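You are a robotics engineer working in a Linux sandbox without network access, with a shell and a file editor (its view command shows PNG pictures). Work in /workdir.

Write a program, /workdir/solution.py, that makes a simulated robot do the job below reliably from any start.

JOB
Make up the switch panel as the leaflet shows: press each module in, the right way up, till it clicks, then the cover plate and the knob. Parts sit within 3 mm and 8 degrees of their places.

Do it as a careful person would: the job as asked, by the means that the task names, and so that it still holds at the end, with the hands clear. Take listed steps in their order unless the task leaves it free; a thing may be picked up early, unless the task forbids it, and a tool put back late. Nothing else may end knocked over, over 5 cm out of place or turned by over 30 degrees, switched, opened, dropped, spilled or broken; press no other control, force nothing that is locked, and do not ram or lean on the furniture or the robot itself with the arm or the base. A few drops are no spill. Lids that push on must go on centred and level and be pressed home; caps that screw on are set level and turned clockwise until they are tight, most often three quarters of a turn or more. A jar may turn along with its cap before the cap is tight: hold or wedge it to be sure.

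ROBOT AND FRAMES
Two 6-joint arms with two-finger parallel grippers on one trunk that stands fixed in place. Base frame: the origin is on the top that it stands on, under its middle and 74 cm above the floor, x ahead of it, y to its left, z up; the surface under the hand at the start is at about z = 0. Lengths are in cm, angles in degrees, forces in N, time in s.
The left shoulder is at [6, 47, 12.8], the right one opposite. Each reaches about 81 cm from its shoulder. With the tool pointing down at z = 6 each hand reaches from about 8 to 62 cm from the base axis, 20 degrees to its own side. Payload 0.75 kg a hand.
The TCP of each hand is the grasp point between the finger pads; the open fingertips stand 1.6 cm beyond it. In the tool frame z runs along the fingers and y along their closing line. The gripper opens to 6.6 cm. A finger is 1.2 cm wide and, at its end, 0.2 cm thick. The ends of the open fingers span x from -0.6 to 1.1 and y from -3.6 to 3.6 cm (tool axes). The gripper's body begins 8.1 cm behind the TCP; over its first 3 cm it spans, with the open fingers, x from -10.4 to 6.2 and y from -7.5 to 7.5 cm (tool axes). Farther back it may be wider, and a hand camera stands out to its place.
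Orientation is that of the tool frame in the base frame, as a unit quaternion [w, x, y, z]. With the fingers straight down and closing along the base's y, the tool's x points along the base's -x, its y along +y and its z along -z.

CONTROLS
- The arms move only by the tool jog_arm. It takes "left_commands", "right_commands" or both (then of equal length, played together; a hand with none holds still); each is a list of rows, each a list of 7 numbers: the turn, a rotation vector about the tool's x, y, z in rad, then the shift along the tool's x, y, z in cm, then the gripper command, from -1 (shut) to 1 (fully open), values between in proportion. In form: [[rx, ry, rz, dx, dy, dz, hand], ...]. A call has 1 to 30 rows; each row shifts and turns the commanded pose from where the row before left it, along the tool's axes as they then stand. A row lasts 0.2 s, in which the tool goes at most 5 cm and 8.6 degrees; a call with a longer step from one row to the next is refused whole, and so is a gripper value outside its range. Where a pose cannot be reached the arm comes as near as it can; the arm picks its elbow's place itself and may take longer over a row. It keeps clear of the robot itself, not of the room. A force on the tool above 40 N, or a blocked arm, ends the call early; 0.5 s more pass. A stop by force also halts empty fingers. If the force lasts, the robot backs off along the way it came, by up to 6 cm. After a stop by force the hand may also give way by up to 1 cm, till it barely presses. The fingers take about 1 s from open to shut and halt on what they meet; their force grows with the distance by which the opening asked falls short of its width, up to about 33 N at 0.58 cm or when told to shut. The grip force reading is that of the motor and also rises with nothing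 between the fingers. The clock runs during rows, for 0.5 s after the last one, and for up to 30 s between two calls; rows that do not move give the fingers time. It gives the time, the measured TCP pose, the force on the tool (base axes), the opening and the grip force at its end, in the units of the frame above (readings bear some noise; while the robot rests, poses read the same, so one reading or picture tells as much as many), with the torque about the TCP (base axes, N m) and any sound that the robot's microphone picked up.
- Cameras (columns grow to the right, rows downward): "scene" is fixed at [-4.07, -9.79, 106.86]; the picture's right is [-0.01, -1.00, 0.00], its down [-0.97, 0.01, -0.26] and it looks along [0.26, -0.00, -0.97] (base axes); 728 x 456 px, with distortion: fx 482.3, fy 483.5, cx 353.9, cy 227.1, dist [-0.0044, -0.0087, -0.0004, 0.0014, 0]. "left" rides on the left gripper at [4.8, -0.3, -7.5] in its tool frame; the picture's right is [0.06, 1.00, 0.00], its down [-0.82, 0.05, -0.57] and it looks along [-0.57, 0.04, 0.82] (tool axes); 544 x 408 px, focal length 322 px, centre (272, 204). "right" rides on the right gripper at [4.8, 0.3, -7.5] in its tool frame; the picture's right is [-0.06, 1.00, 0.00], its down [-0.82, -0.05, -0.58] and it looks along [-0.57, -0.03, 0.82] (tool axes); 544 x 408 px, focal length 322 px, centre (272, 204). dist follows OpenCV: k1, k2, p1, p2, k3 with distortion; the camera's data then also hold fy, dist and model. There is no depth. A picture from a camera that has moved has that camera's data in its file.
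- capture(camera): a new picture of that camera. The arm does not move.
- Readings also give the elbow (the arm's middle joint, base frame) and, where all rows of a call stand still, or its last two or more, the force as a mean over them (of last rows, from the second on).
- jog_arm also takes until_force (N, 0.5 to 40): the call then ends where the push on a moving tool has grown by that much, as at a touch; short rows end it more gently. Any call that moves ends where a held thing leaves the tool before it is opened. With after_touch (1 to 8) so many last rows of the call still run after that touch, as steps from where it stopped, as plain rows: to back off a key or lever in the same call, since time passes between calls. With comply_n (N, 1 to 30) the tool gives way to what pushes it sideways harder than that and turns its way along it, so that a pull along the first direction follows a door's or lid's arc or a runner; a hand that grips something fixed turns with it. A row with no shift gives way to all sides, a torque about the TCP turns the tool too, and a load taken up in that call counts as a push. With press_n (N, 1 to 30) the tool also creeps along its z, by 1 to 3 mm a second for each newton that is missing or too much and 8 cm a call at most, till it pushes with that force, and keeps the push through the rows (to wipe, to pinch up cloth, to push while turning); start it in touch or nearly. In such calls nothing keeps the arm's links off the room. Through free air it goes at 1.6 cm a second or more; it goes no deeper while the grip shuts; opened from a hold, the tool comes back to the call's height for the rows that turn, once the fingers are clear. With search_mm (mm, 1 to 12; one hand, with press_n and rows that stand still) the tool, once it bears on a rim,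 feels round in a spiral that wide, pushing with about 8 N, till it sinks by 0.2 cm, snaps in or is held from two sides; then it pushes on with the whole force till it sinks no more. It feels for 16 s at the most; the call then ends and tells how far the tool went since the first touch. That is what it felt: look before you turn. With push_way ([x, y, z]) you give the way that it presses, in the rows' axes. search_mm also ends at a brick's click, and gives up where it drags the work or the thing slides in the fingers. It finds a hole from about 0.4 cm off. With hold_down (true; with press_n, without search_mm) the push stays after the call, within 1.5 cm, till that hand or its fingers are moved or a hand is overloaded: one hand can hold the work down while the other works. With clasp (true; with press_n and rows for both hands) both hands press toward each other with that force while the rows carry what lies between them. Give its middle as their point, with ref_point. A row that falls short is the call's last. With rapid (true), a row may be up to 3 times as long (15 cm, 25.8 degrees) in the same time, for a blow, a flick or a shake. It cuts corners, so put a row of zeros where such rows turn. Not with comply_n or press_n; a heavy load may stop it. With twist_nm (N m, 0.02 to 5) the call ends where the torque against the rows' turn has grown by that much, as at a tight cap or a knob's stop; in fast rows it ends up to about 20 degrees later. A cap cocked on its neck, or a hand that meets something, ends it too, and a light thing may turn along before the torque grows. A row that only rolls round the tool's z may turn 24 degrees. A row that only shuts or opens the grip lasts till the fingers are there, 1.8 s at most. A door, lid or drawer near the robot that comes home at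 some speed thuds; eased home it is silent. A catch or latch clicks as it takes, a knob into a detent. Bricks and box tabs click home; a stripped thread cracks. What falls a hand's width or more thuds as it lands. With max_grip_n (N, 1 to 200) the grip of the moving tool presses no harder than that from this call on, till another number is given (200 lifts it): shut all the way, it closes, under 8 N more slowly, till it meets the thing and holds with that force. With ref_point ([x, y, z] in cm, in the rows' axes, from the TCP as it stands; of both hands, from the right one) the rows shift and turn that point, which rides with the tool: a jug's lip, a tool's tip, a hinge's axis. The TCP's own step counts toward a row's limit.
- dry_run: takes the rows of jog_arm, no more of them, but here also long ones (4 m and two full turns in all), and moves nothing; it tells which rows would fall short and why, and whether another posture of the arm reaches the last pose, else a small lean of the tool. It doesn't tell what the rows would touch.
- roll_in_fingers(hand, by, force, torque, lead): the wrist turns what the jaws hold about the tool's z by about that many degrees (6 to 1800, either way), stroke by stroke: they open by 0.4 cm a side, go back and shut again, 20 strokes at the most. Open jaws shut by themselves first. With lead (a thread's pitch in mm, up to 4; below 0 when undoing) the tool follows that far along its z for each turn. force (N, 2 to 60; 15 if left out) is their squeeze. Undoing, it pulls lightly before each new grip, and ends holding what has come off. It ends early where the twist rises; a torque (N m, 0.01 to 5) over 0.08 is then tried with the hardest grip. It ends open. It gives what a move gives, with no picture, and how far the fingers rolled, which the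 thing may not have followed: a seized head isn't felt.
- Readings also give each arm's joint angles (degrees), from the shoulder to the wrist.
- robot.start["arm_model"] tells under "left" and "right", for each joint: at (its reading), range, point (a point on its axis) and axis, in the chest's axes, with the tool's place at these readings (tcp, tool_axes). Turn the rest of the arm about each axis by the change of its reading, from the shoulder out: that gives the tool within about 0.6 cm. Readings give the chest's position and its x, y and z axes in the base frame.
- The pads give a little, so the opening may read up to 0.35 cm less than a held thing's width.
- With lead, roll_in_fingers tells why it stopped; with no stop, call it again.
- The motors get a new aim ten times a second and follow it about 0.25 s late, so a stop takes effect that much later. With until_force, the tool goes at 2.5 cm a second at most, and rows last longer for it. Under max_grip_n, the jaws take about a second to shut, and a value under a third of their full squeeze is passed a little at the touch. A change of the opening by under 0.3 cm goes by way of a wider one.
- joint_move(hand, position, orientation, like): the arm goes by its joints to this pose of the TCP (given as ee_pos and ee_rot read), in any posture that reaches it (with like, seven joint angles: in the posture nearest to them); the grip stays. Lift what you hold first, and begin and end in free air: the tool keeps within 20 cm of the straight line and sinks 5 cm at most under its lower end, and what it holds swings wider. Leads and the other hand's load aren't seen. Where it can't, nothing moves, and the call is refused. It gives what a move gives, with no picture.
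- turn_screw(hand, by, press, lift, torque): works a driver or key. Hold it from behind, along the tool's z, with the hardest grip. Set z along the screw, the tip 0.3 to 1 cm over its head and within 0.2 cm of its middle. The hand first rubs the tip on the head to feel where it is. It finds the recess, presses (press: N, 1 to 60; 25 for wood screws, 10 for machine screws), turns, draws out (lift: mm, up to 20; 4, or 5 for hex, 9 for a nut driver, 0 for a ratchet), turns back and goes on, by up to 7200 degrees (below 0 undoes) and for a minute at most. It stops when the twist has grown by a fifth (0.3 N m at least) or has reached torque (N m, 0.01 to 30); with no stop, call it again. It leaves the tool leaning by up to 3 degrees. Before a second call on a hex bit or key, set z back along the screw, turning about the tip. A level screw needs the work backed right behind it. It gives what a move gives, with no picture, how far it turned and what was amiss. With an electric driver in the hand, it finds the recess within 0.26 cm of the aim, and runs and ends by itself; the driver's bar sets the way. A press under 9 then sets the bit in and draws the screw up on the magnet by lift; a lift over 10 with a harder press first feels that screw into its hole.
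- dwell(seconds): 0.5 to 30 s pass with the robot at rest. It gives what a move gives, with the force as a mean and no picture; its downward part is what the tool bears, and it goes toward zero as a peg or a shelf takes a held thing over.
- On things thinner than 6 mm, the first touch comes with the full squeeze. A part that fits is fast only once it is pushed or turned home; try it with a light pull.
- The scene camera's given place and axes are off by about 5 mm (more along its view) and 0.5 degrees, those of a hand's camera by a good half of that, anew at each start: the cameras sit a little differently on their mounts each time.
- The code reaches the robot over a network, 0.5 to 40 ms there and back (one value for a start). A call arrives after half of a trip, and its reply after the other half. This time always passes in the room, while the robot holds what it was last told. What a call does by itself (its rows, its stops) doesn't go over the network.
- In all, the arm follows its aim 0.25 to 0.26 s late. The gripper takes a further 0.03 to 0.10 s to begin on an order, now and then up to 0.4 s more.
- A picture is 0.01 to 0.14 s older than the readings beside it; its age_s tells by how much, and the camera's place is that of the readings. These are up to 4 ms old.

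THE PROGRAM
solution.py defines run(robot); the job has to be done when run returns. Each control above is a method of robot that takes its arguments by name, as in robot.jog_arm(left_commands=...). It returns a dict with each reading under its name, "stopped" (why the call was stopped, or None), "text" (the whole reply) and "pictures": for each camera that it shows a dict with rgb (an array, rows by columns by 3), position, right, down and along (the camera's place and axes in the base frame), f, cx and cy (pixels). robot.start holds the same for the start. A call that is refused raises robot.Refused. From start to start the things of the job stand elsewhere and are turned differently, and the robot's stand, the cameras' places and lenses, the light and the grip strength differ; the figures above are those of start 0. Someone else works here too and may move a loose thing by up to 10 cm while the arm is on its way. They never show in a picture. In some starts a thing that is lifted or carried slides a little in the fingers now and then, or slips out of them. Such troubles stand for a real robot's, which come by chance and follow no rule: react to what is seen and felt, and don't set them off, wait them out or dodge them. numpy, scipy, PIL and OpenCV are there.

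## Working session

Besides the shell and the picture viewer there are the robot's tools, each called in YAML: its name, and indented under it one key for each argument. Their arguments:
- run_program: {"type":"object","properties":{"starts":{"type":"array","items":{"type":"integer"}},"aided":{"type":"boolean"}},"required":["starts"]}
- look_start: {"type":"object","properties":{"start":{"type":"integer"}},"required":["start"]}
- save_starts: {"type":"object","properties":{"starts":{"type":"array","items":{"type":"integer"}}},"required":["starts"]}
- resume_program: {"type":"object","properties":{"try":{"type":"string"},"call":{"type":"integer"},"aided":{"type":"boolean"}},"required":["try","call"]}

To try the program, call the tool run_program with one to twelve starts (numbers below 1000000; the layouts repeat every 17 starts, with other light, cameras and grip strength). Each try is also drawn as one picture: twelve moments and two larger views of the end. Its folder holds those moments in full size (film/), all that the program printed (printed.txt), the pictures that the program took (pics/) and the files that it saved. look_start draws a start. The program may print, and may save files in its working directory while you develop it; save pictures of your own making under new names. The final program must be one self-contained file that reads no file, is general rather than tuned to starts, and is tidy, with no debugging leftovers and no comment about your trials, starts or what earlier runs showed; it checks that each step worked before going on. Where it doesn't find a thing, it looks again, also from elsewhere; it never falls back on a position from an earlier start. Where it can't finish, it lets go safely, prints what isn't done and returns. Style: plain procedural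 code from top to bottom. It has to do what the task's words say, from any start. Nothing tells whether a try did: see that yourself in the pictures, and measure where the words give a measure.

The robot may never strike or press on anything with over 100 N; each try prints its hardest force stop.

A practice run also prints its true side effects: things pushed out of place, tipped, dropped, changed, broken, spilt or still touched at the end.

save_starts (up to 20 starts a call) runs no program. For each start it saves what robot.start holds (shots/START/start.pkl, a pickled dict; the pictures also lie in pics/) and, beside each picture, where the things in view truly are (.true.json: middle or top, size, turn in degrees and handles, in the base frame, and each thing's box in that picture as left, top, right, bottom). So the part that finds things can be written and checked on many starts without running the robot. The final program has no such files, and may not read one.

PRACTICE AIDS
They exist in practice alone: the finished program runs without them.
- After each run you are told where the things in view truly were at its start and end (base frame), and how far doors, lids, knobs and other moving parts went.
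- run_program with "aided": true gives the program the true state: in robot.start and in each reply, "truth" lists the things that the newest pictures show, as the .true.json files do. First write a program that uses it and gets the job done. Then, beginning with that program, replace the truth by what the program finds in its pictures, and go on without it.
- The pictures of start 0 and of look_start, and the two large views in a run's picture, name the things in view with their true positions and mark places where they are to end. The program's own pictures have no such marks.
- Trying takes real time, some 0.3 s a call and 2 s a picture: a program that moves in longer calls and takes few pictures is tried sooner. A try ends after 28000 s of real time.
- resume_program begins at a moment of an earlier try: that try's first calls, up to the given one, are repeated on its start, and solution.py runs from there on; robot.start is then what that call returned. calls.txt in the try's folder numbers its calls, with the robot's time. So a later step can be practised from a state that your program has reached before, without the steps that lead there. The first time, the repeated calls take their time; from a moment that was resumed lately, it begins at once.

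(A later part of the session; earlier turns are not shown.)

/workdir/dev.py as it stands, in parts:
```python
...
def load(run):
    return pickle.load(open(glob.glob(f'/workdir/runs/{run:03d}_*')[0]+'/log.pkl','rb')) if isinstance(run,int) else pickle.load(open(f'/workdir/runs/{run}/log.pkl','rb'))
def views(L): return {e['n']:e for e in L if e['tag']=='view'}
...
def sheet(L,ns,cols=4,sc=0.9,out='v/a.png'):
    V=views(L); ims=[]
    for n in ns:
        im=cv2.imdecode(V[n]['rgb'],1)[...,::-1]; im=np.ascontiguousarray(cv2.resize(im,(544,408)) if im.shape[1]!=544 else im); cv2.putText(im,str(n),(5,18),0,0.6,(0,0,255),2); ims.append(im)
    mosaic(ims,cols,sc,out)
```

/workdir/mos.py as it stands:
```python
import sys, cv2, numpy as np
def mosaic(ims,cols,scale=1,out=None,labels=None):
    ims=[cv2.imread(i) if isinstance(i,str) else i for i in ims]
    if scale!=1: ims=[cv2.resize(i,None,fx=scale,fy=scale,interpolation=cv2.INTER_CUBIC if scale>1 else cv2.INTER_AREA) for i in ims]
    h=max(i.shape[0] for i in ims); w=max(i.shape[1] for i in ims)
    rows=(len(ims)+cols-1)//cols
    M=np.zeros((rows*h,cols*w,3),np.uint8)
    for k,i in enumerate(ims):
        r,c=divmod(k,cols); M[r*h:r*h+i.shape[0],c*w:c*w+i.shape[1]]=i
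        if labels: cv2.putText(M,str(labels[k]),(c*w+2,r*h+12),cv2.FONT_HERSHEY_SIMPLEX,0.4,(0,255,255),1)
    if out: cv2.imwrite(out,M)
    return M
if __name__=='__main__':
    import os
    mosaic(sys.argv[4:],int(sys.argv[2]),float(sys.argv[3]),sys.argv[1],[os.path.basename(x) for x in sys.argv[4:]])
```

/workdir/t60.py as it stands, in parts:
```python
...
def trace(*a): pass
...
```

```bash
cd /workdir && cat > t61.py <<'E'
import glob,re,sys
for f in sorted(glob.glob('runs/0[12]*/trace.txt')):
    if f<'runs/'+sys.argv[1]: continue
    T=[l for l in open(f).read().split('\n') if l.strip()]; step=None; k=0
    for i,l in enumerate(T):
        w=l.split()
        if len(w)>3 and w[2]=='STEP': step=w[3]; k+=1
        if 'pop' in l and 'heard' in l:
            nxt=next(x for x in T[i+1:] if 'extra' not in x); prv=next(x for x in T[:i][::-1] if 'extra' not in x)
            later=[]; s=step
            for j,x in enumerate(T[i+1:]):
                y=x.split()
                if len(y)>3 and y[2]=='STEP': later.append('|'+y[3][:3])
                if 'snap' in x: later.append('S'*x.count('snap')+'@'+next((z.split()[3] for z in T[i+1+j:] if ' press ' in z),'?'))
            print(f[5:16],w[0],k,step,l[l.index('heard')+8:-1],'| before:',' '.join(prv.split()[2:])[:34],'| then:',' '.join(nxt.split()[2:])[:34]); print('      ',' '.join(later))
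E
python3 t61.py 014
```

```text
014_start4/ 498 12 red 'pop' | before: press 8 [ 0.12 0.2 -0.49] [0.0, 2. | then: press 14 [-0.07 0.13 -0.95] [-0.8,
       S@26 |soc S@8 |cov S@8 |kno S@8
019_start6/ 547 12 red 'pop' | before: press 14 [-0.09 0.02 -1.06] | then: press 20 [-0.14 0.04 -1.36]
       S@26 |soc S@8 S@12 |cov S@8 |kno |kno
021_start15 442 12 red 'pop' | before: press 14 [ 0.08 0.37 -0.97] | then: press 20 [ 0.12 0.44 -1.04]
       S@26 |soc S@8 S@12 S@12 |cov S@8 |kno |kno
021_start15 444 12 red 'pop' | before: press 26 [ 0.05 0.38 -1.42] | then: panel 0.93 [-0.5 -0.21 -0.05 0.05 
       |soc S@8 S@12 S@12 |cov S@8 |kno |kno
024_start15 461 12 red 'pop' | before: press 14 [ 0.33 0.2 -1.06] | then: press 20 [ 0.35 0.28 -1.17]
       S@26 |soc S@8 S@12 |cov S@8 |kno |kno
024_start35 589 15 knob 'pop' | before: press 20 [ 0.15 0.1 -0.33] | then: press 26 [ 0.2 0.13 -0.33]
       |kno
024_start37 423 12 red 'pop' | before: press 14 [-0.06 0.13 -0.89] | then: press 20 [-0.05 0.2 -1.03]
       S@26 |soc S@8 S@12 |cov S@8 |kno S@8
024_start38 571 15 knob 'pop' | before: press 20 [-0.01 0.01 -0.26] | then: press 26 [ 0.05 0.08 -0.29]
       |kno
024_start40 499 12 red 'pop' | before: press 8 [ 0.37 0.53 -0.49] | then: press 14 [ 0.43 0.5 -0.98]
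       S@20 |soc S@8 S@12 |cov S@8 |kno S@8
024_start43 639 15 knob 'pop' | before: press 20 [ 0.03 -0.05 -0.45] | then: press 26 [ 0.07 -0. -0.46]
       S@12
024_start43 641 15 knob 'pop' | before: press 30 [ 0.07 0. -0.46] | then: press 30 [ 0.08 0. -0.46]
       S@12
024_start44 568 15 knob 'pop' | before: press 20 [ 0.01 0.01 -0.36] | then: press 26 [ 0.07 0.08 -0.38]
       |kno
```

```bash
cd /workdir && awk '/STEP knob/{f=1} f' runs/024_start43/trace.txt | grep -E "lies|snap|pop|press|lowered" | grep -vE "stops so far': '1, the hardest at 43 N'}$" | sed "s/extra jog_arm //" | cut -c1-100; for r in 024_start37 024_start40 024_start15 021_start15 019_start6; do echo $r $(awk '/pop/{f=1} f' runs/$r/trace.txt | grep -E "press 12|snap" | awk '/press 12/{k++; if(s) print "snap at re-press",k; s=0; next} /snap/{s=1}' | tr '\n' ' '); done; awk '/STEP knob/{f=1} f' runs/024_start35/trace.txt | grep -E "press (12|24)" | cut -c1-60 | tail -18
```

```text
 615 1001.8 lowered [-0.01 -0.03  1.01  0.    0.    1.01] [-1.06  0.3   0.44]
 617 1003.6 lowered [-0.03 -0.03  0.98 -0.02  0.    0.98] [-1.02  0.2   0.38]
 619 1005.4 lowered [-0.05 -0.02  0.96 -0.05  0.01  0.96] [-1.1   0.21  0.4 ]
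 624 1018.8 lies 0.69 [ 0.66  1.67  0.    0.06 -0.04  0.58]
 628 1025.0 {'heard': 'snap'}
 628 1025.0 press 8 [ 0.07 -0.   -0.53]
 632 1028.8 lies 0.69 [ 1.25  2.48  0.    0.07 -0.    0.5 ]
 636 1035.3 press 8 [ 0.01 -0.07 -0.46]
 637 1037.2 press 14 [ 0.01 -0.05 -0.46]
 638 1039.1 press 20 [ 0.03 -0.05 -0.45]
 639 1041.0 {'heard': 'pop'}
 639 1041.0 press 26 [ 0.07 -0.   -0.46]
 640 1042.9 press 30 [ 0.07  0.   -0.46]
 641 1044.8 {'heard': 'pop'}
 641 1044.8 press 30 [ 0.08  0.   -0.46]
 646 1050.8 lies 0.75 [ 1.3  -0.46  0.   -0.02 -0.01  0.21]
 651 1058.8 press 12 [-0.01  0.03 -0.1 ]
 652 1060.7 press 24 [ 0.01  0.04 -0.1 ]
 660 1072.3 press 12 [-0.03  0.08 -0.13]
 661 1074.2 press 24 [-0.01  0.09 -0.13]
 669 1086.3 press 12 [-0.07  0.02 -0.11]
 670 1088.2 press 24 [-0.05  0.03 -0.11]
 678 1100.1 press 12 [ 0.1   0.15 -0.1 ]
 679 1102.0 press 24 [ 0.12  0.16 -0.1 ]
 687 1113.8 press 12 [-0.06 -0.08 -0.1 ]
 688 1115.8 press 24 [-0.05 -0.07 -0.11]
 696 1127.6 press 12 [-0.04  0.03  0.05]
 697 1129.5 press 24 [-0.03  0.02  0.04]
 722 1170.6 press 12 [ 0.02  0.11 -0.05]
 723 1172.5 press 24 [ 0.03  0.12 -0.04]
 731 1184.2 press 12 [-0.08  0.15 -0.03]
 732 1186.1 press 24 [-0.06  0.14 -0.03]
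 740 1197.6 press 12 [-0.03  0.09 -0.17]
 741 1199.5 press 24 [-0.01  0.11 -0.18]
 749 1211.3 press 12 [ 0.04 -0.1  -0.02]
 750 1213.3 press 24 [ 0.04 -0.1  -0.01]
 758 1225.1 press 12 [-0.01 -0.04 -0.11]
 759 1227.0 press 24 [ 0.01 -0.03 -0.13]
 767 1239.1 press 12 [ 0.08 -0.04 -0.  ]
 768 1241.0 press 24 [ 0.08 -0.04 -0.01]
 776 1253.2 press 12 [-0.01  0.04 -0.06]
 784 1265.2 press 12 [-0.03  0.03  0.08]
 785 1267.2 press 24 [-0.01  0.03  0.08]
024_start37 snap at re-press 1 snap at re-press 11
024_start40 snap at re-press 1 snap at re-press 11
024_start15 snap at re-press 1 snap at re-press 11
021_start15 snap at re-press 1 snap at re-press 11 snap at re-press 12
019_start6 snap at re-press 1 snap at re-press 11
 923 1714.7 press 12 [ 0.15 -0.12  0.23]
 924 1716.6 press 24 [ 0.34 -0.54  0.23]
 941 1753.0 press 12 [0.13 0.04 1.63]
 942 1755.0 press 24 [0.15 0.09 1.61]
 949 1765.5 press 12 [0.06 0.11 0.03]
 950 1767.5 press 24 [0.06 0.13 0.02]
 962 1787.0 press 12 [0.08 0.39 0.04]
 963 1789.0 press 24 [0.08 0.4  0.03]
 971 1800.7 press 12 [ 0.01 -0.03 -0.09]
 972 1802.6 press 24 [ 0.01 -0.   -0.12]
 980 1814.7 press 12 [-0.03 -0.01  0.03]
 981 1816.7 press 24 [-0.03 -0.    0.02]
 989 1829.0 press 12 [-0.05  0.02 -0.14]
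 990 1830.9 press 24 [-0.04  0.04 -0.15]
 998 1843.0 press 12 [-0.03  0.01  0.02]
 999 1845.0 press 24 [-0.03  0.01  0.01]
1007 1857.4 press 12 [ 0.03  0.03 -0.02]
1008 1859.4 press 24 [ 0.03  0.03 -0.03]
```

```bash
cd /workdir && cat > t62.py <<'E'
import glob,re,sys
for f in sorted(glob.glob('runs/0[12]*/trace.txt')):
    if f<'runs/014' or 'runs/023' in f: continue
    T=[l for l in open(f).read().split('\n') if l.strip()]; step=None; k=0; ys=None; pop=False
    for i,l in enumerate(T):
        w=l.split()
        if len(w)>3 and w[2]=='STEP': step=w[3]; k+=1
        if len(w)>3 and w[2] in('SLID','LOST') and sys.argv[1]=='s': print(f[5:16],w[0],step,' '.join(w[2:]),'| prev',' '.join(next(x for x in T[:i][::-1] if 'extra' not in x and 'DID' not in x and 'STOP' not in x).split()[2:4]))
        if k==12 and len(w)>3 and w[2]=='press' and w[3]=='14' and ys is None: ys=' '.join(w[4:8])
        if k==12 and 'pop' in l: pop=True
    if sys.argv[1]=='p' and ys: print(f[5:16],pop,ys[:24])
E
python3 t62.py s | cut -c1-130; python3 t62.py p
```

```text
019_start5/ 469 red LOST red 2.16 [ 21.61 -20.85 12.29] | prev plan red
020_start11 130 plain SLID 0.43 0.90 [ 1.15 -4.44 -1.26 0.12 -0.19 -0.05] | prev width 4.30
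020_start11 324 amber SLID 0.76 0.93 [ 1.43 2.99 -0.86 -0.28 -0.15 0.2 ] | prev width 4.37
020_start11 376 red SLID 0.53 0.85 [ 1.02 2.43 -0.2 -0.14 -0.16 0.09] | prev width 4.39
020_start11 496 red SLID 0.68 0.86 [ 2.88 -0.8 -0.18 0.05 -0.21 -0. ] | prev width 4.28
020_start11 520 red SLID 0.77 0.86 [ 1.42 -1.32 -0.93 0.12 -0.2 0.03] | prev width 4.30
020_start12 702 red SLID 0.66 0.77 [-1. 1.75 -0.7 -0.08 0.19 0.03] | prev width 2.07
020_start12 709 red SLID 0.40 0.65 [ 0.13 2.77 0.56 -0.16 0. 0.64] | prev plan red
020_start5/ 52 plain SLID 0.20 0.89 [-0.05 -9.37 0.42 0.07 0.01 0.68] | prev width 4.37
020_start8/ 197 plain SLID 0.32 0.63 [ 1.08 -39.84 -0.09 0.07 0. 0.35] | prev width 2.08
021_start13 253 regulator SLID 0.45 0.92 [-0.18 -3.16 0.13 0. 0. 0.06] | prev plan regulator
021_start13 628 knob SLID 0.61 0.84 [-0.34 2.41 -0.06 0.09 0.01 -0.13] | prev plan knob
021_start16 557 cover LOST cover 0.00 [ 33.22 -12.27 11.83] | prev plan cover
021_start8/ 194 plain SLID 0.29 0.65 [ 0.74 -41.93 0.14 0.14 0.01 0.25] | prev width 2.08
021_start8/ 345 regulator SLID 0.25 0.84 [ 0.02 -0.64 0. 0.1 -0. 0.53] | prev plan regulator
024_start15 329 amber SLID 0.42 0.95 [-0.42 -3.08 0.44 0. -0. 0.1 ] | prev plan amber
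024_start34 333 amber SLID 0.37 0.67 [ -0.57 -31.93 -0.06 0.17 -0. 0.09] | prev width 2.07
024_start34 511 cover LOST cover 0.00 [ 36.97 -27.46 11.74] | prev width 2.59
024_start35 348 amber SLID 0.57 0.68 [-1.11 1.91 -0.06 -0. -0.01 0.02] | prev miss [-0.01
024_start36 467 socket SLID 0.41 0.93 [ 0.04 -7.69 0.05 -0.06 -0.02 0.05] | prev width 4.22
024_start36 514 cover LOST cover 0.00 [30.21 -8. 11.78] | prev plan cover
024_start37 152 plain SLID 0.45 0.88 [-0.32 -3.89 -0.12 0.01 -0. 0.06] | prev miss [-1.27
024_start43 88 plain SLID 0.44 0.82 [-0.21 -7.98 -0.1 0.02 0.03 0.09] | prev width 4.24
024_start43 572 cover SLID 0.25 0.92 [-0.23 -0.33 0.03 0.15 0.01 0.26] | prev plan cover
014_start11 False [-0.06 -0.18 -0.79] [0.1
014_start4/ True [-0.07 0.13 -0.95] [-0.8
019_start10 False [ 0.22 0. -1.56]
019_start6/ True [-0.09 0.02 -1.06]
020_start12 False [-0.13 0.12 -0.91]
020_start5/ False [ 0.24 -0.01 -1.16]
020_start8/ False [ 0.38 0.04 -1.11]
021_start11 False [-0.02 0.13 -1.61]
021_start13 False [ 0.01 0.05 -1.01]
021_start14 False [ 0.02 0.01 -1.54]
021_start15 True [ 0.08 0.37 -0.97]
021_start16 False [-0.03 0.13 -0.89]
021_start8/ False [ 0.32 0.02 -0.92]
024_start11 False [ 0.39 -0.06 -1.09]
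024_start15 True [ 0.33 0.2 -1.06]
024_start34 False [ 0.05 -0.14 -0.92]
024_start35 False [ 0.23 0.13 -1.01]
024_start36 False [ 0.3 0.12 -1.13]
024_start37 True [-0.06 0.13 -0.89]
024_start38 False [ 0.24 0.04 -0.54]
024_start40 True [ 0.43 0.5 -0.98]
024_start41 False [ 0.16 -0.03 -1.4
024_start43 False [ 0.21 0.12 -1.13]
024_start44 False [ 0.12 -0.02 -1.47]
024_start50 False [-0.09 0.22 -1.05]
```

```bash
cd /workdir && awk '/STEP knob/{f=1} f' runs/024_start15/trace.txt | grep -v " dry " | head -24 | cut -c1-170; awk '/STEP knob/{f=1} f' runs/024_start15/trace.txt | grep -v " dry " | awk '{print $3}' | sort | uniq -c;  awk '/STEP knob/{f=1} f' runs/024_start15/trace.txt | sed -n 6,12p | cut -c1-170; sed -n '/ 504 /,/ 520 /p' runs/024_start34/trace.txt | cut -c1-200
```

```text
 659 1074.0 STEP knob
 661 1074.0 plan knob 9.44 left [10.03 35.85] 2.36 [ 14.65  20.92 -68.92   0.24  -0.66   1.69] [31.47 -1.93  6.77] 11
 664 1083.4 track knob 0.94 [-0.04  0.    4.   -0.   -0.   -0.01]
 666 1085.5 extra jog_arm {'left hand out of reach, approached as far as the arm can': "row 6 (row 6: the arm would meet the robot's body; short by 1.2 cm and 0.0 degrees
 666 1085.5 DID NOT FOLLOW False [ 0.25 -1.66 -3.26  0.16  4.75  1.02]
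 726 1085.5 plan knob 12.42 left [10.36 35.86] 2.36 [ 14.65  20.92 -68.92   0.24  -0.66   1.69] [31.47 -1.93  6.77] 11
 730 1092.3 track knob 0.95 [-0.03  0.02  0.   -0.    0.   -0.02]
 732 1094.4 extra jog_arm {'left hand out of reach, approached as far as the arm can': "row 6 (row 6: the arm would meet the robot's body; short by 1.0 cm and 0.0 degrees
 732 1094.4 DID NOT FOLLOW False [ 0.13 -1.48 -3.06 -0.11  4.57  0.57]
 794 1094.4 plan knob 12.47 left [10.35 35.88] 2.36 [ 25.07  25.07 -87.44  -0.    -0.82   1.58] [31.47 -1.93  6.77] 0
 798 1101.8 track knob 0.97 [ 0.01 -0.01 -2.    0.   -0.    0.01]
 800 1104.2 extra jog_arm {'left hand out of reach, approached as far as the arm can': "row 7 (row 7: the arm would meet the robot's body; short by 0.8 cm and 0.0 degrees
 800 1104.2 DID NOT FOLLOW False [ 0.71 -0.75 -1.85  0.46  2.33  0.23]
 920 1104.2 plan knob 15.44 left [10.4  35.81] 2.36 [ 14.65  20.92 -68.92   0.24  -0.66   1.69] [31.47 -1.93  6.77] 11
 924 1114.1 track knob 0.96 [-0.04  0.03 -2.   -0.    0.   -0.03]
 926 1116.2 extra jog_arm {'left hand out of reach, approached as far as the arm can': "row 6 (row 6: the arm would meet the robot's body; short by 0.4 cm and 0.0 degrees
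 926 1116.2 DID NOT FOLLOW False [-0.03 -0.7  -2.23  0.05  2.87  0.79]
1054 1116.2 plan knob 17.06 left [10.37 35.85] 2.36 [ 25.07  25.07 -87.44  -0.    -0.98   1.84] [31.47 -1.93  6.77] 8
1058 1126.5 track knob 0.94 [ 0.01 -0.01  0.   -0.   -0.01  0.02]
1060 1128.9 extra jog_arm {'left hand out of reach, approached as far as the arm can': "row 7 (row 7: the arm would meet the robot's body; short by 0.6 cm and 0.0 degrees
1060 1128.9 DID NOT FOLLOW False [ 0.04 -0.54 -1.36  0.15  1.69  0.2 ]
1243 1128.9 plan knob 21.48 left [10.42 35.8 ] 2.36 [ 16.74  28.99 -58.37   0.41  -0.71   1.58] [31.47 -1.93  6.77] 11
1247 1141.7 track knob 0.96 [ 0.    0.01 -4.   -0.    0.01 -0.02]
1249 1143.7 extra jog_arm {'left hand out of reach, approached as far as the arm can': "row 6 (row 6: the arm would meet the robot's body; short by 0.7 cm and 0.0 degrees
     38 DID
      2 STEP
     38 extra
      1 grasp
     48 plan
     49 track
 665 1083.4 dry every row is in reach
 666 1085.5 extra jog_arm {'left hand out of reach, approached as far as the arm can': "row 6 (row 6: the arm would meet the robot's body; short by 1.2 cm and 0.0 degrees
 666 1085.5 DID NOT FOLLOW False [ 0.25 -1.66 -3.26  0.16  4.75  1.02]
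 667 1085.5 dry left hand would fall short: row 2 (row 2: the arm would meet the robot's body; short by 4.5 cm and 0.0 degrees; no clear posture reaches the last pose
 668 1085.5 dry left hand would fall short: row 2 (row 2: the arm would meet the robot's body; short by 6.3 cm and 0.0 degrees; no clear posture reaches the last pose
 669 1085.5 dry every row is in reach
 670 1085.5 dry left hand would fall short: row 2 (row 2: the arm would meet the robot's body; short by 4.0 cm and 0.0 degrees; no clear posture reaches the last pose
```

```bash
cd /workdir && awk '/STEP knob/{f=1} f' runs/024_start15/trace.txt | grep -v " dry " | grep -E "plan|short by|grasp|width" | sed -E 's/.*plan knob ([0-9.]+) left \[[^]]*\] 2.36 /P \1 /; s/\] \[.*/]/; s/.*"row ([0-9]+) .*short by ([0-9.]+) cm.*/   row \1 short \2/' | paste - - | head -30 | cut -c1-110; grep -A12 -m1 "cover 0" runs/024_start34/trace.txt >/dev/null; grep -B8 -A12 LOST runs/024_start34/trace.txt | cut -c1-170; cat x3.py | head -40
```

```text
P 9.44 [ 14.65  20.92 -68.92   0.24  -0.66   1.69]	   row 6 short 1.2
P 12.42 [ 14.65  20.92 -68.92   0.24  -0.66   1.69]	   row 6 short 1.0
P 12.47 [ 25.07  25.07 -87.44  -0.    -0.82   1.58]	   row 7 short 0.8
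P 15.44 [ 14.65  20.92 -68.92   0.24  -0.66   1.69]	   row 6 short 0.4
P 17.06 [ 25.07  25.07 -87.44  -0.    -0.98   1.84]	   row 7 short 0.6
P 21.48 [ 16.74  28.99 -58.37   0.41  -0.71   1.58]	   row 6 short 0.7
P 22.78 [  9.77  13.95 -69.52   0.2   -0.54   1.78]	P 20.09 [ 25.07  25.07 -87.44  -0.    -0.98   1.84]
P 25.76 [  9.77  13.95 -69.52   0.2   -0.54   1.78]	P 23.08 [ 25.07  25.07 -87.44  -0.    -0.98   1.84]
P 24.18 [ 12.56  21.75 -59.09   0.35  -0.61   1.69]	P 24.46 [ 25.07  25.07 -87.44  -0.    -0.82   1.58]
P 27.45 [ 14.65  20.92 -68.92   0.24  -0.66   1.69]	   row 6 short 0.7
P 27.45 [ 25.07  25.07 -87.44  -0.    -0.82   1.58]	   row 7 short 0.7
P 30.44 [ 14.65  20.92 -68.92   0.24  -0.66   1.69]	   row 6 short 0.6
P 36.47 [ 16.74  28.99 -58.37   0.41  -0.71   1.58]	   row 6 short 0.8
P 29.63 [ 17.43  37.39 -47.9    0.72  -0.85   1.69]	P 36.45 [ 14.65  20.92 -68.92   0.24  -0.66   1.69]
   row 6 short 0.7	P 32.04 [ 25.07  25.07 -87.44  -0.    -0.98   1.84]
   row 7 short 0.7	P 33.49 [ 25.07  25.07 -87.44  -0.    -0.82   1.58]
P 38.11 [ 25.07  25.07 -87.44  -0.    -0.98   1.84]	   row 7 short 0.4
P 45.43 [ 14.65  20.92 -68.92   0.24  -0.66   1.69]	   row 6 short 0.8
P 45.46 [ 25.07  25.07 -87.44  -0.    -0.82   1.58]	   row 7 short 0.5
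P 42.45 [ 14.65  20.92 -68.92   0.24  -0.66   1.69]	P 36.18 [ 20.91  36.22 -57.45   0.46  -0.8    1.46]
   row 7 short 0.6	P 45.26 [ 20.91  36.22 -57.45   0.46  -0.8    1.46]
   row 7 short 0.6	P 48.51 [ 14.65  20.92 -68.92   0.24  -0.66   1.69]
   row 6 short 1.2	P 51.15 [ 31.3   31.3  -85.99  -0.    -0.92   1.46]
   row 8 short 0.5	P 54.19 [ 31.3   31.3  -85.99  -0.    -0.92   1.46]
   row 8 short 0.5	P 44.21 [ 20.91  36.22 -57.45   0.56  -0.97   1.69]
   row 8 short 0.7	P 54.17 [ 20.91  36.22 -57.45   0.46  -0.8    1.46]
   row 7 short 0.4	P 48.25 [ 20.91  36.22 -57.45   0.46  -0.8    1.46]
   row 7 short 0.7	P 48.25 [ 20.91  36.22 -57.45   0.46  -0.8    1.46]
   row 7 short 0.8	P 51.25 [ 20.91  36.22 -57.45   0.46  -0.8    1.46]
   row 7 short 0.8	P 53.63 [ 17.43  37.39 -47.9    0.72  -0.85   1.69]
 503  824.5 plan cover 5.00 right [ 36.93 -27.34] 2.70 [  0.    -0.   180.    -0.28   0.     1.9 ] [27.72 -5.13  6.63] 0
 506  834.6 track cover 1.00 [-0.41  0.09 -0.42 -0.05 -0.21 -0.21]
 508  836.6 track cover 1.00 [ 0.3   0.11  0.06 -0.04 -0.   -0.01]
 509  838.6 grasp [-0.07  0.05  0.  ]
 510  839.7 width 2.59 2.70
 511  842.3 STOPPED jog_arm stopped in row 11 (right hand): the held thing left the tool; the commanded pose is now the measured one
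 511  842.3 extra jog_arm {'stopped': 'stopped in row 11 (right hand): the held thing left the tool; the commanded pose is now the measured one'}
 511  842.3 DID NOT FOLLOW False [-0.05  1.51  1.34 -0.21 -1.14  0.02]
 511  842.3 LOST cover 0.00 [ 36.97 -27.46  11.74]
 516  849.8 cover 0.58 1.00 [  0.01   0.   -92.29  37.01 -27.44   1.6 ]
 516  849.8 parts [('cover', 37.0, -27.0), ('knob', 8.0, 22.0), ('blank', 40.0, -19.0)]
 516  849.8 plan cover 5.00 right [ 37.01 -27.44] 2.70 [  0.    -0.   180.    -0.28   0.     1.9 ] [27.72 -5.13  6.63] 0
 518  860.0 track cover 1.00 [-0.42  0.22 -0.22 -0.08 -0.23 -0.19]
 520  862.0 track cover 1.00 [ 0.3  -0.03 -0.05  0.    0.02 -0.03]
 521  864.0 grasp [-0.08 -0.02 -0.01]
 522  865.0 width 2.59 2.70
 524  867.7 held 0.98 0.98 [ 0.01 -0.36  0.09 -0.04  0.    0.02]
 524  867.7 plan cover 5.00 right held 2.70 [   0.56   -0.02 -179.91   -0.36    0.      1.85] [27.72 -5.13  6.63] 0
 526  870.5 held 0.94 0.98 [-0.01 -0.05 -0.01  0.01 -0.    0.  ]
 526  870.5 panel 0.87 [-0.01  0.36  0.22  0.01 -0.01  0.  ]
 526  870.5 miss [-1.56  0.41 -0.27 -0.1  -0.21  4.58]
def run(robot):
    robot=_Robot(robot); job=begin(robot); arm=job["arms"][1]; steps=_steps(job)
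    for k in (10,9):
        step=steps[k]; target=step["targets"][0]
        set_opening(arm,5); view=look(arm); goal=see_panel(job,view,target,step["kind"],[job["frame"]@target])
        print(step["kind"],press(arm,carry(goal,step["top"]),0,(8,14,20,26,30)), arm["heard"][-30:])
    look(arm); _pickle.dump(_LOG, open("log.pkl", "wb"))
```

```bash
cd /workdir && awk '/^def _run/{f=1} f' runs/022_start15/solution.py; head -c 1800 runs/022_start15/printed.txt
```

```text
def _run(robot):
    sounds=[]; arm=make_arm(robot,'left',sounds); reset_aim(arm)
    b=np.radians(-72); out=np.array([np.cos(b),np.sin(b),0])
    near=drawn_in(arm,true_tool(arm),25,20); goal=pose((0,0,-72),shoulder(arm)*(1,1,0))@pose((0,180,0),(22,0,16))
    follow(arm,sweep(arm,true_tool(arm),near)+sweep(arm,near,goal))
    for z,opening in ((0.3,3.46),(0.9,3.46),(0.3,2.9),(1.5,0)):
      for yaw in (0,45,90,135,180):
        res=[]
        for lean in (-40,-25,-10,0,10,25,40):
            def tool(r):
                t=turned(z=-72+yaw)@turned(y=180+lean); t[:3,3]=shoulder(arm)*(1,1,0)+out*r+(0,0,z)-t[:3,:3]@TIP; return t
            def ok(r):
                t=tool(r); return bool(in_range(angles(arm,t),2) and in_range(angles(arm,hover(t)),2)) and allowed(arm,t,opening)
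            lo,hi=9.5,15.9
            if not ok(hi): res.append(' -- '); continue
            for _ in range(4):
                m=(lo+hi)/2
                if ok(m): hi=m
                else: lo=m
            res.append('%4.1f'%hi)
        print(z,opening,'yaw',yaw,*res)
0.3 3.46 yaw 0  --   --   --  14.7 11.9 10.7 10.3
0.3 3.46 yaw 45  --   --   --   --   --  14.7 13.5
0.3 3.46 yaw 90  --   --   --   --   --   --   -- 
0.3 3.46 yaw 135  --  14.7  --   --   --   --   -- 
0.3 3.46 yaw 180  --   --   --   --   --   --   -- 
0.9 3.46 yaw 0  --   --   --  14.3 11.9 10.7 10.7
0.9 3.46 yaw 45  --   --   --   --   --  14.7 13.5
0.9 3.46 yaw 90  --   --   --   --   --   --   -- 
0.9 3.46 yaw 135  --  14.7  --   --   --   --   -- 
0.9 3.46 yaw 180  --   --   --   --   --   --   -- 
0.3 2.9 yaw 0  --   --   --  14.7 11.9 10.7 10.3
0.3 2.9 yaw 45  --   --   --   --   --  14.7 13.5
0.3 2.9 yaw 90  --   --   --   --   --   --   -- 
0.3 2.9 yaw 135  --  14.7  --   --   --   --   -- 
0.3 2.9 yaw 180  --   --   --   --   --   --   -- 
1.5 0 yaw 0  --   --   --  13.9 11.9 11.1 10.7
1.5 0 yaw 45  --   --   --   --  15.9 14.7 13.5
1.5 0 yaw 90  --   --   --   --   --   --   -- 
1.5 0 yaw 135  --  14.7 15.9  --   --   --   -- 
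1.5 0 yaw 180  --   --   --   --   --   --   -- 
wall 24 cpu 1 sim 5 calls 183
```

```bash
cd /workdir && for r in runs/02[014]_*; do echo ${r:5} $(awk '/STEP cover/{f=1} /STEP knob/{f=0} f' $r/trace.txt | grep -E "lowered|lies|rubbed" | awk '{ $1="";$2=""; print }' | sed -E 's/\[ ?/[/g' | awk '/lowered/{print "L",$2,$3,$4,$NF} /lies/{print "z",$NF} /rubbed/{print "RUB"}' | tr -d '[]'); done | cut -c1-150; python3 - <<'E'
exec(open("dev.py").read())
L=load('024_start34'); V=views(L); print([n for n in V if 503<n<545])
sheet(L,[506,508,513,524,530,534][:0]+[n for n in V if 503<n<537],4,0.7)
E
```

```text
020_start11
020_start12 L 0.19 0.07 0.84 0.57 z z -0.13
020_start5 L -0.01 -0. 0.7 -0.22 z 0.27 RUB z -0.18
020_start8
021_start11
021_start13 L 0.02 0.02 0.59 -0.26 z -0.07 z -0.19
021_start14 L -0.06 -0.05 0.75 0.11 z -0.06 z -0.18
021_start15 L 0.07 -0.03 0.64 0.05 z -0.02 z -0.14
021_start16
021_start8 L 0. 0.06 0.56 0.05 z -0.02 z -0.13
024_start11 L -0.03 0.02 0.72 0.01 z -0.05 z -0.17
024_start15 L 0.08 -0.05 0.7 0.09 z -0.03 z -0.15
024_start34 L 0.02 0.02 0.64 0.05 z -0.09 z
024_start35 L 0.05 0.06 0.7 z -0.08 z
024_start36
024_start37 L 0.09 -0.09 0.79 -0.12 z -0.06 z -0.18
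024_start38 L 0.02 0.07 0.65 z -0.06 z -0.18
024_start40 L 0.06 -0.03 0.72 0.09 z -0.05 z -0.16
024_start41 L -0.1 0.04 0.64 -0.43 z 0.29 RUB z -0.18
024_start43 L -0.07 0.01 0.54 -0.12 z -0.04 z -0.16
024_start44 L 0. -0.02 0.74 0.11 z -0.07 z -0.18
024_start50 L 0.09 -0.01 0.59 -0.48 z -0.07 z -0.19
[506, 508, 514, 516, 518, 520, 524, 526, 530, 532, 536]
```

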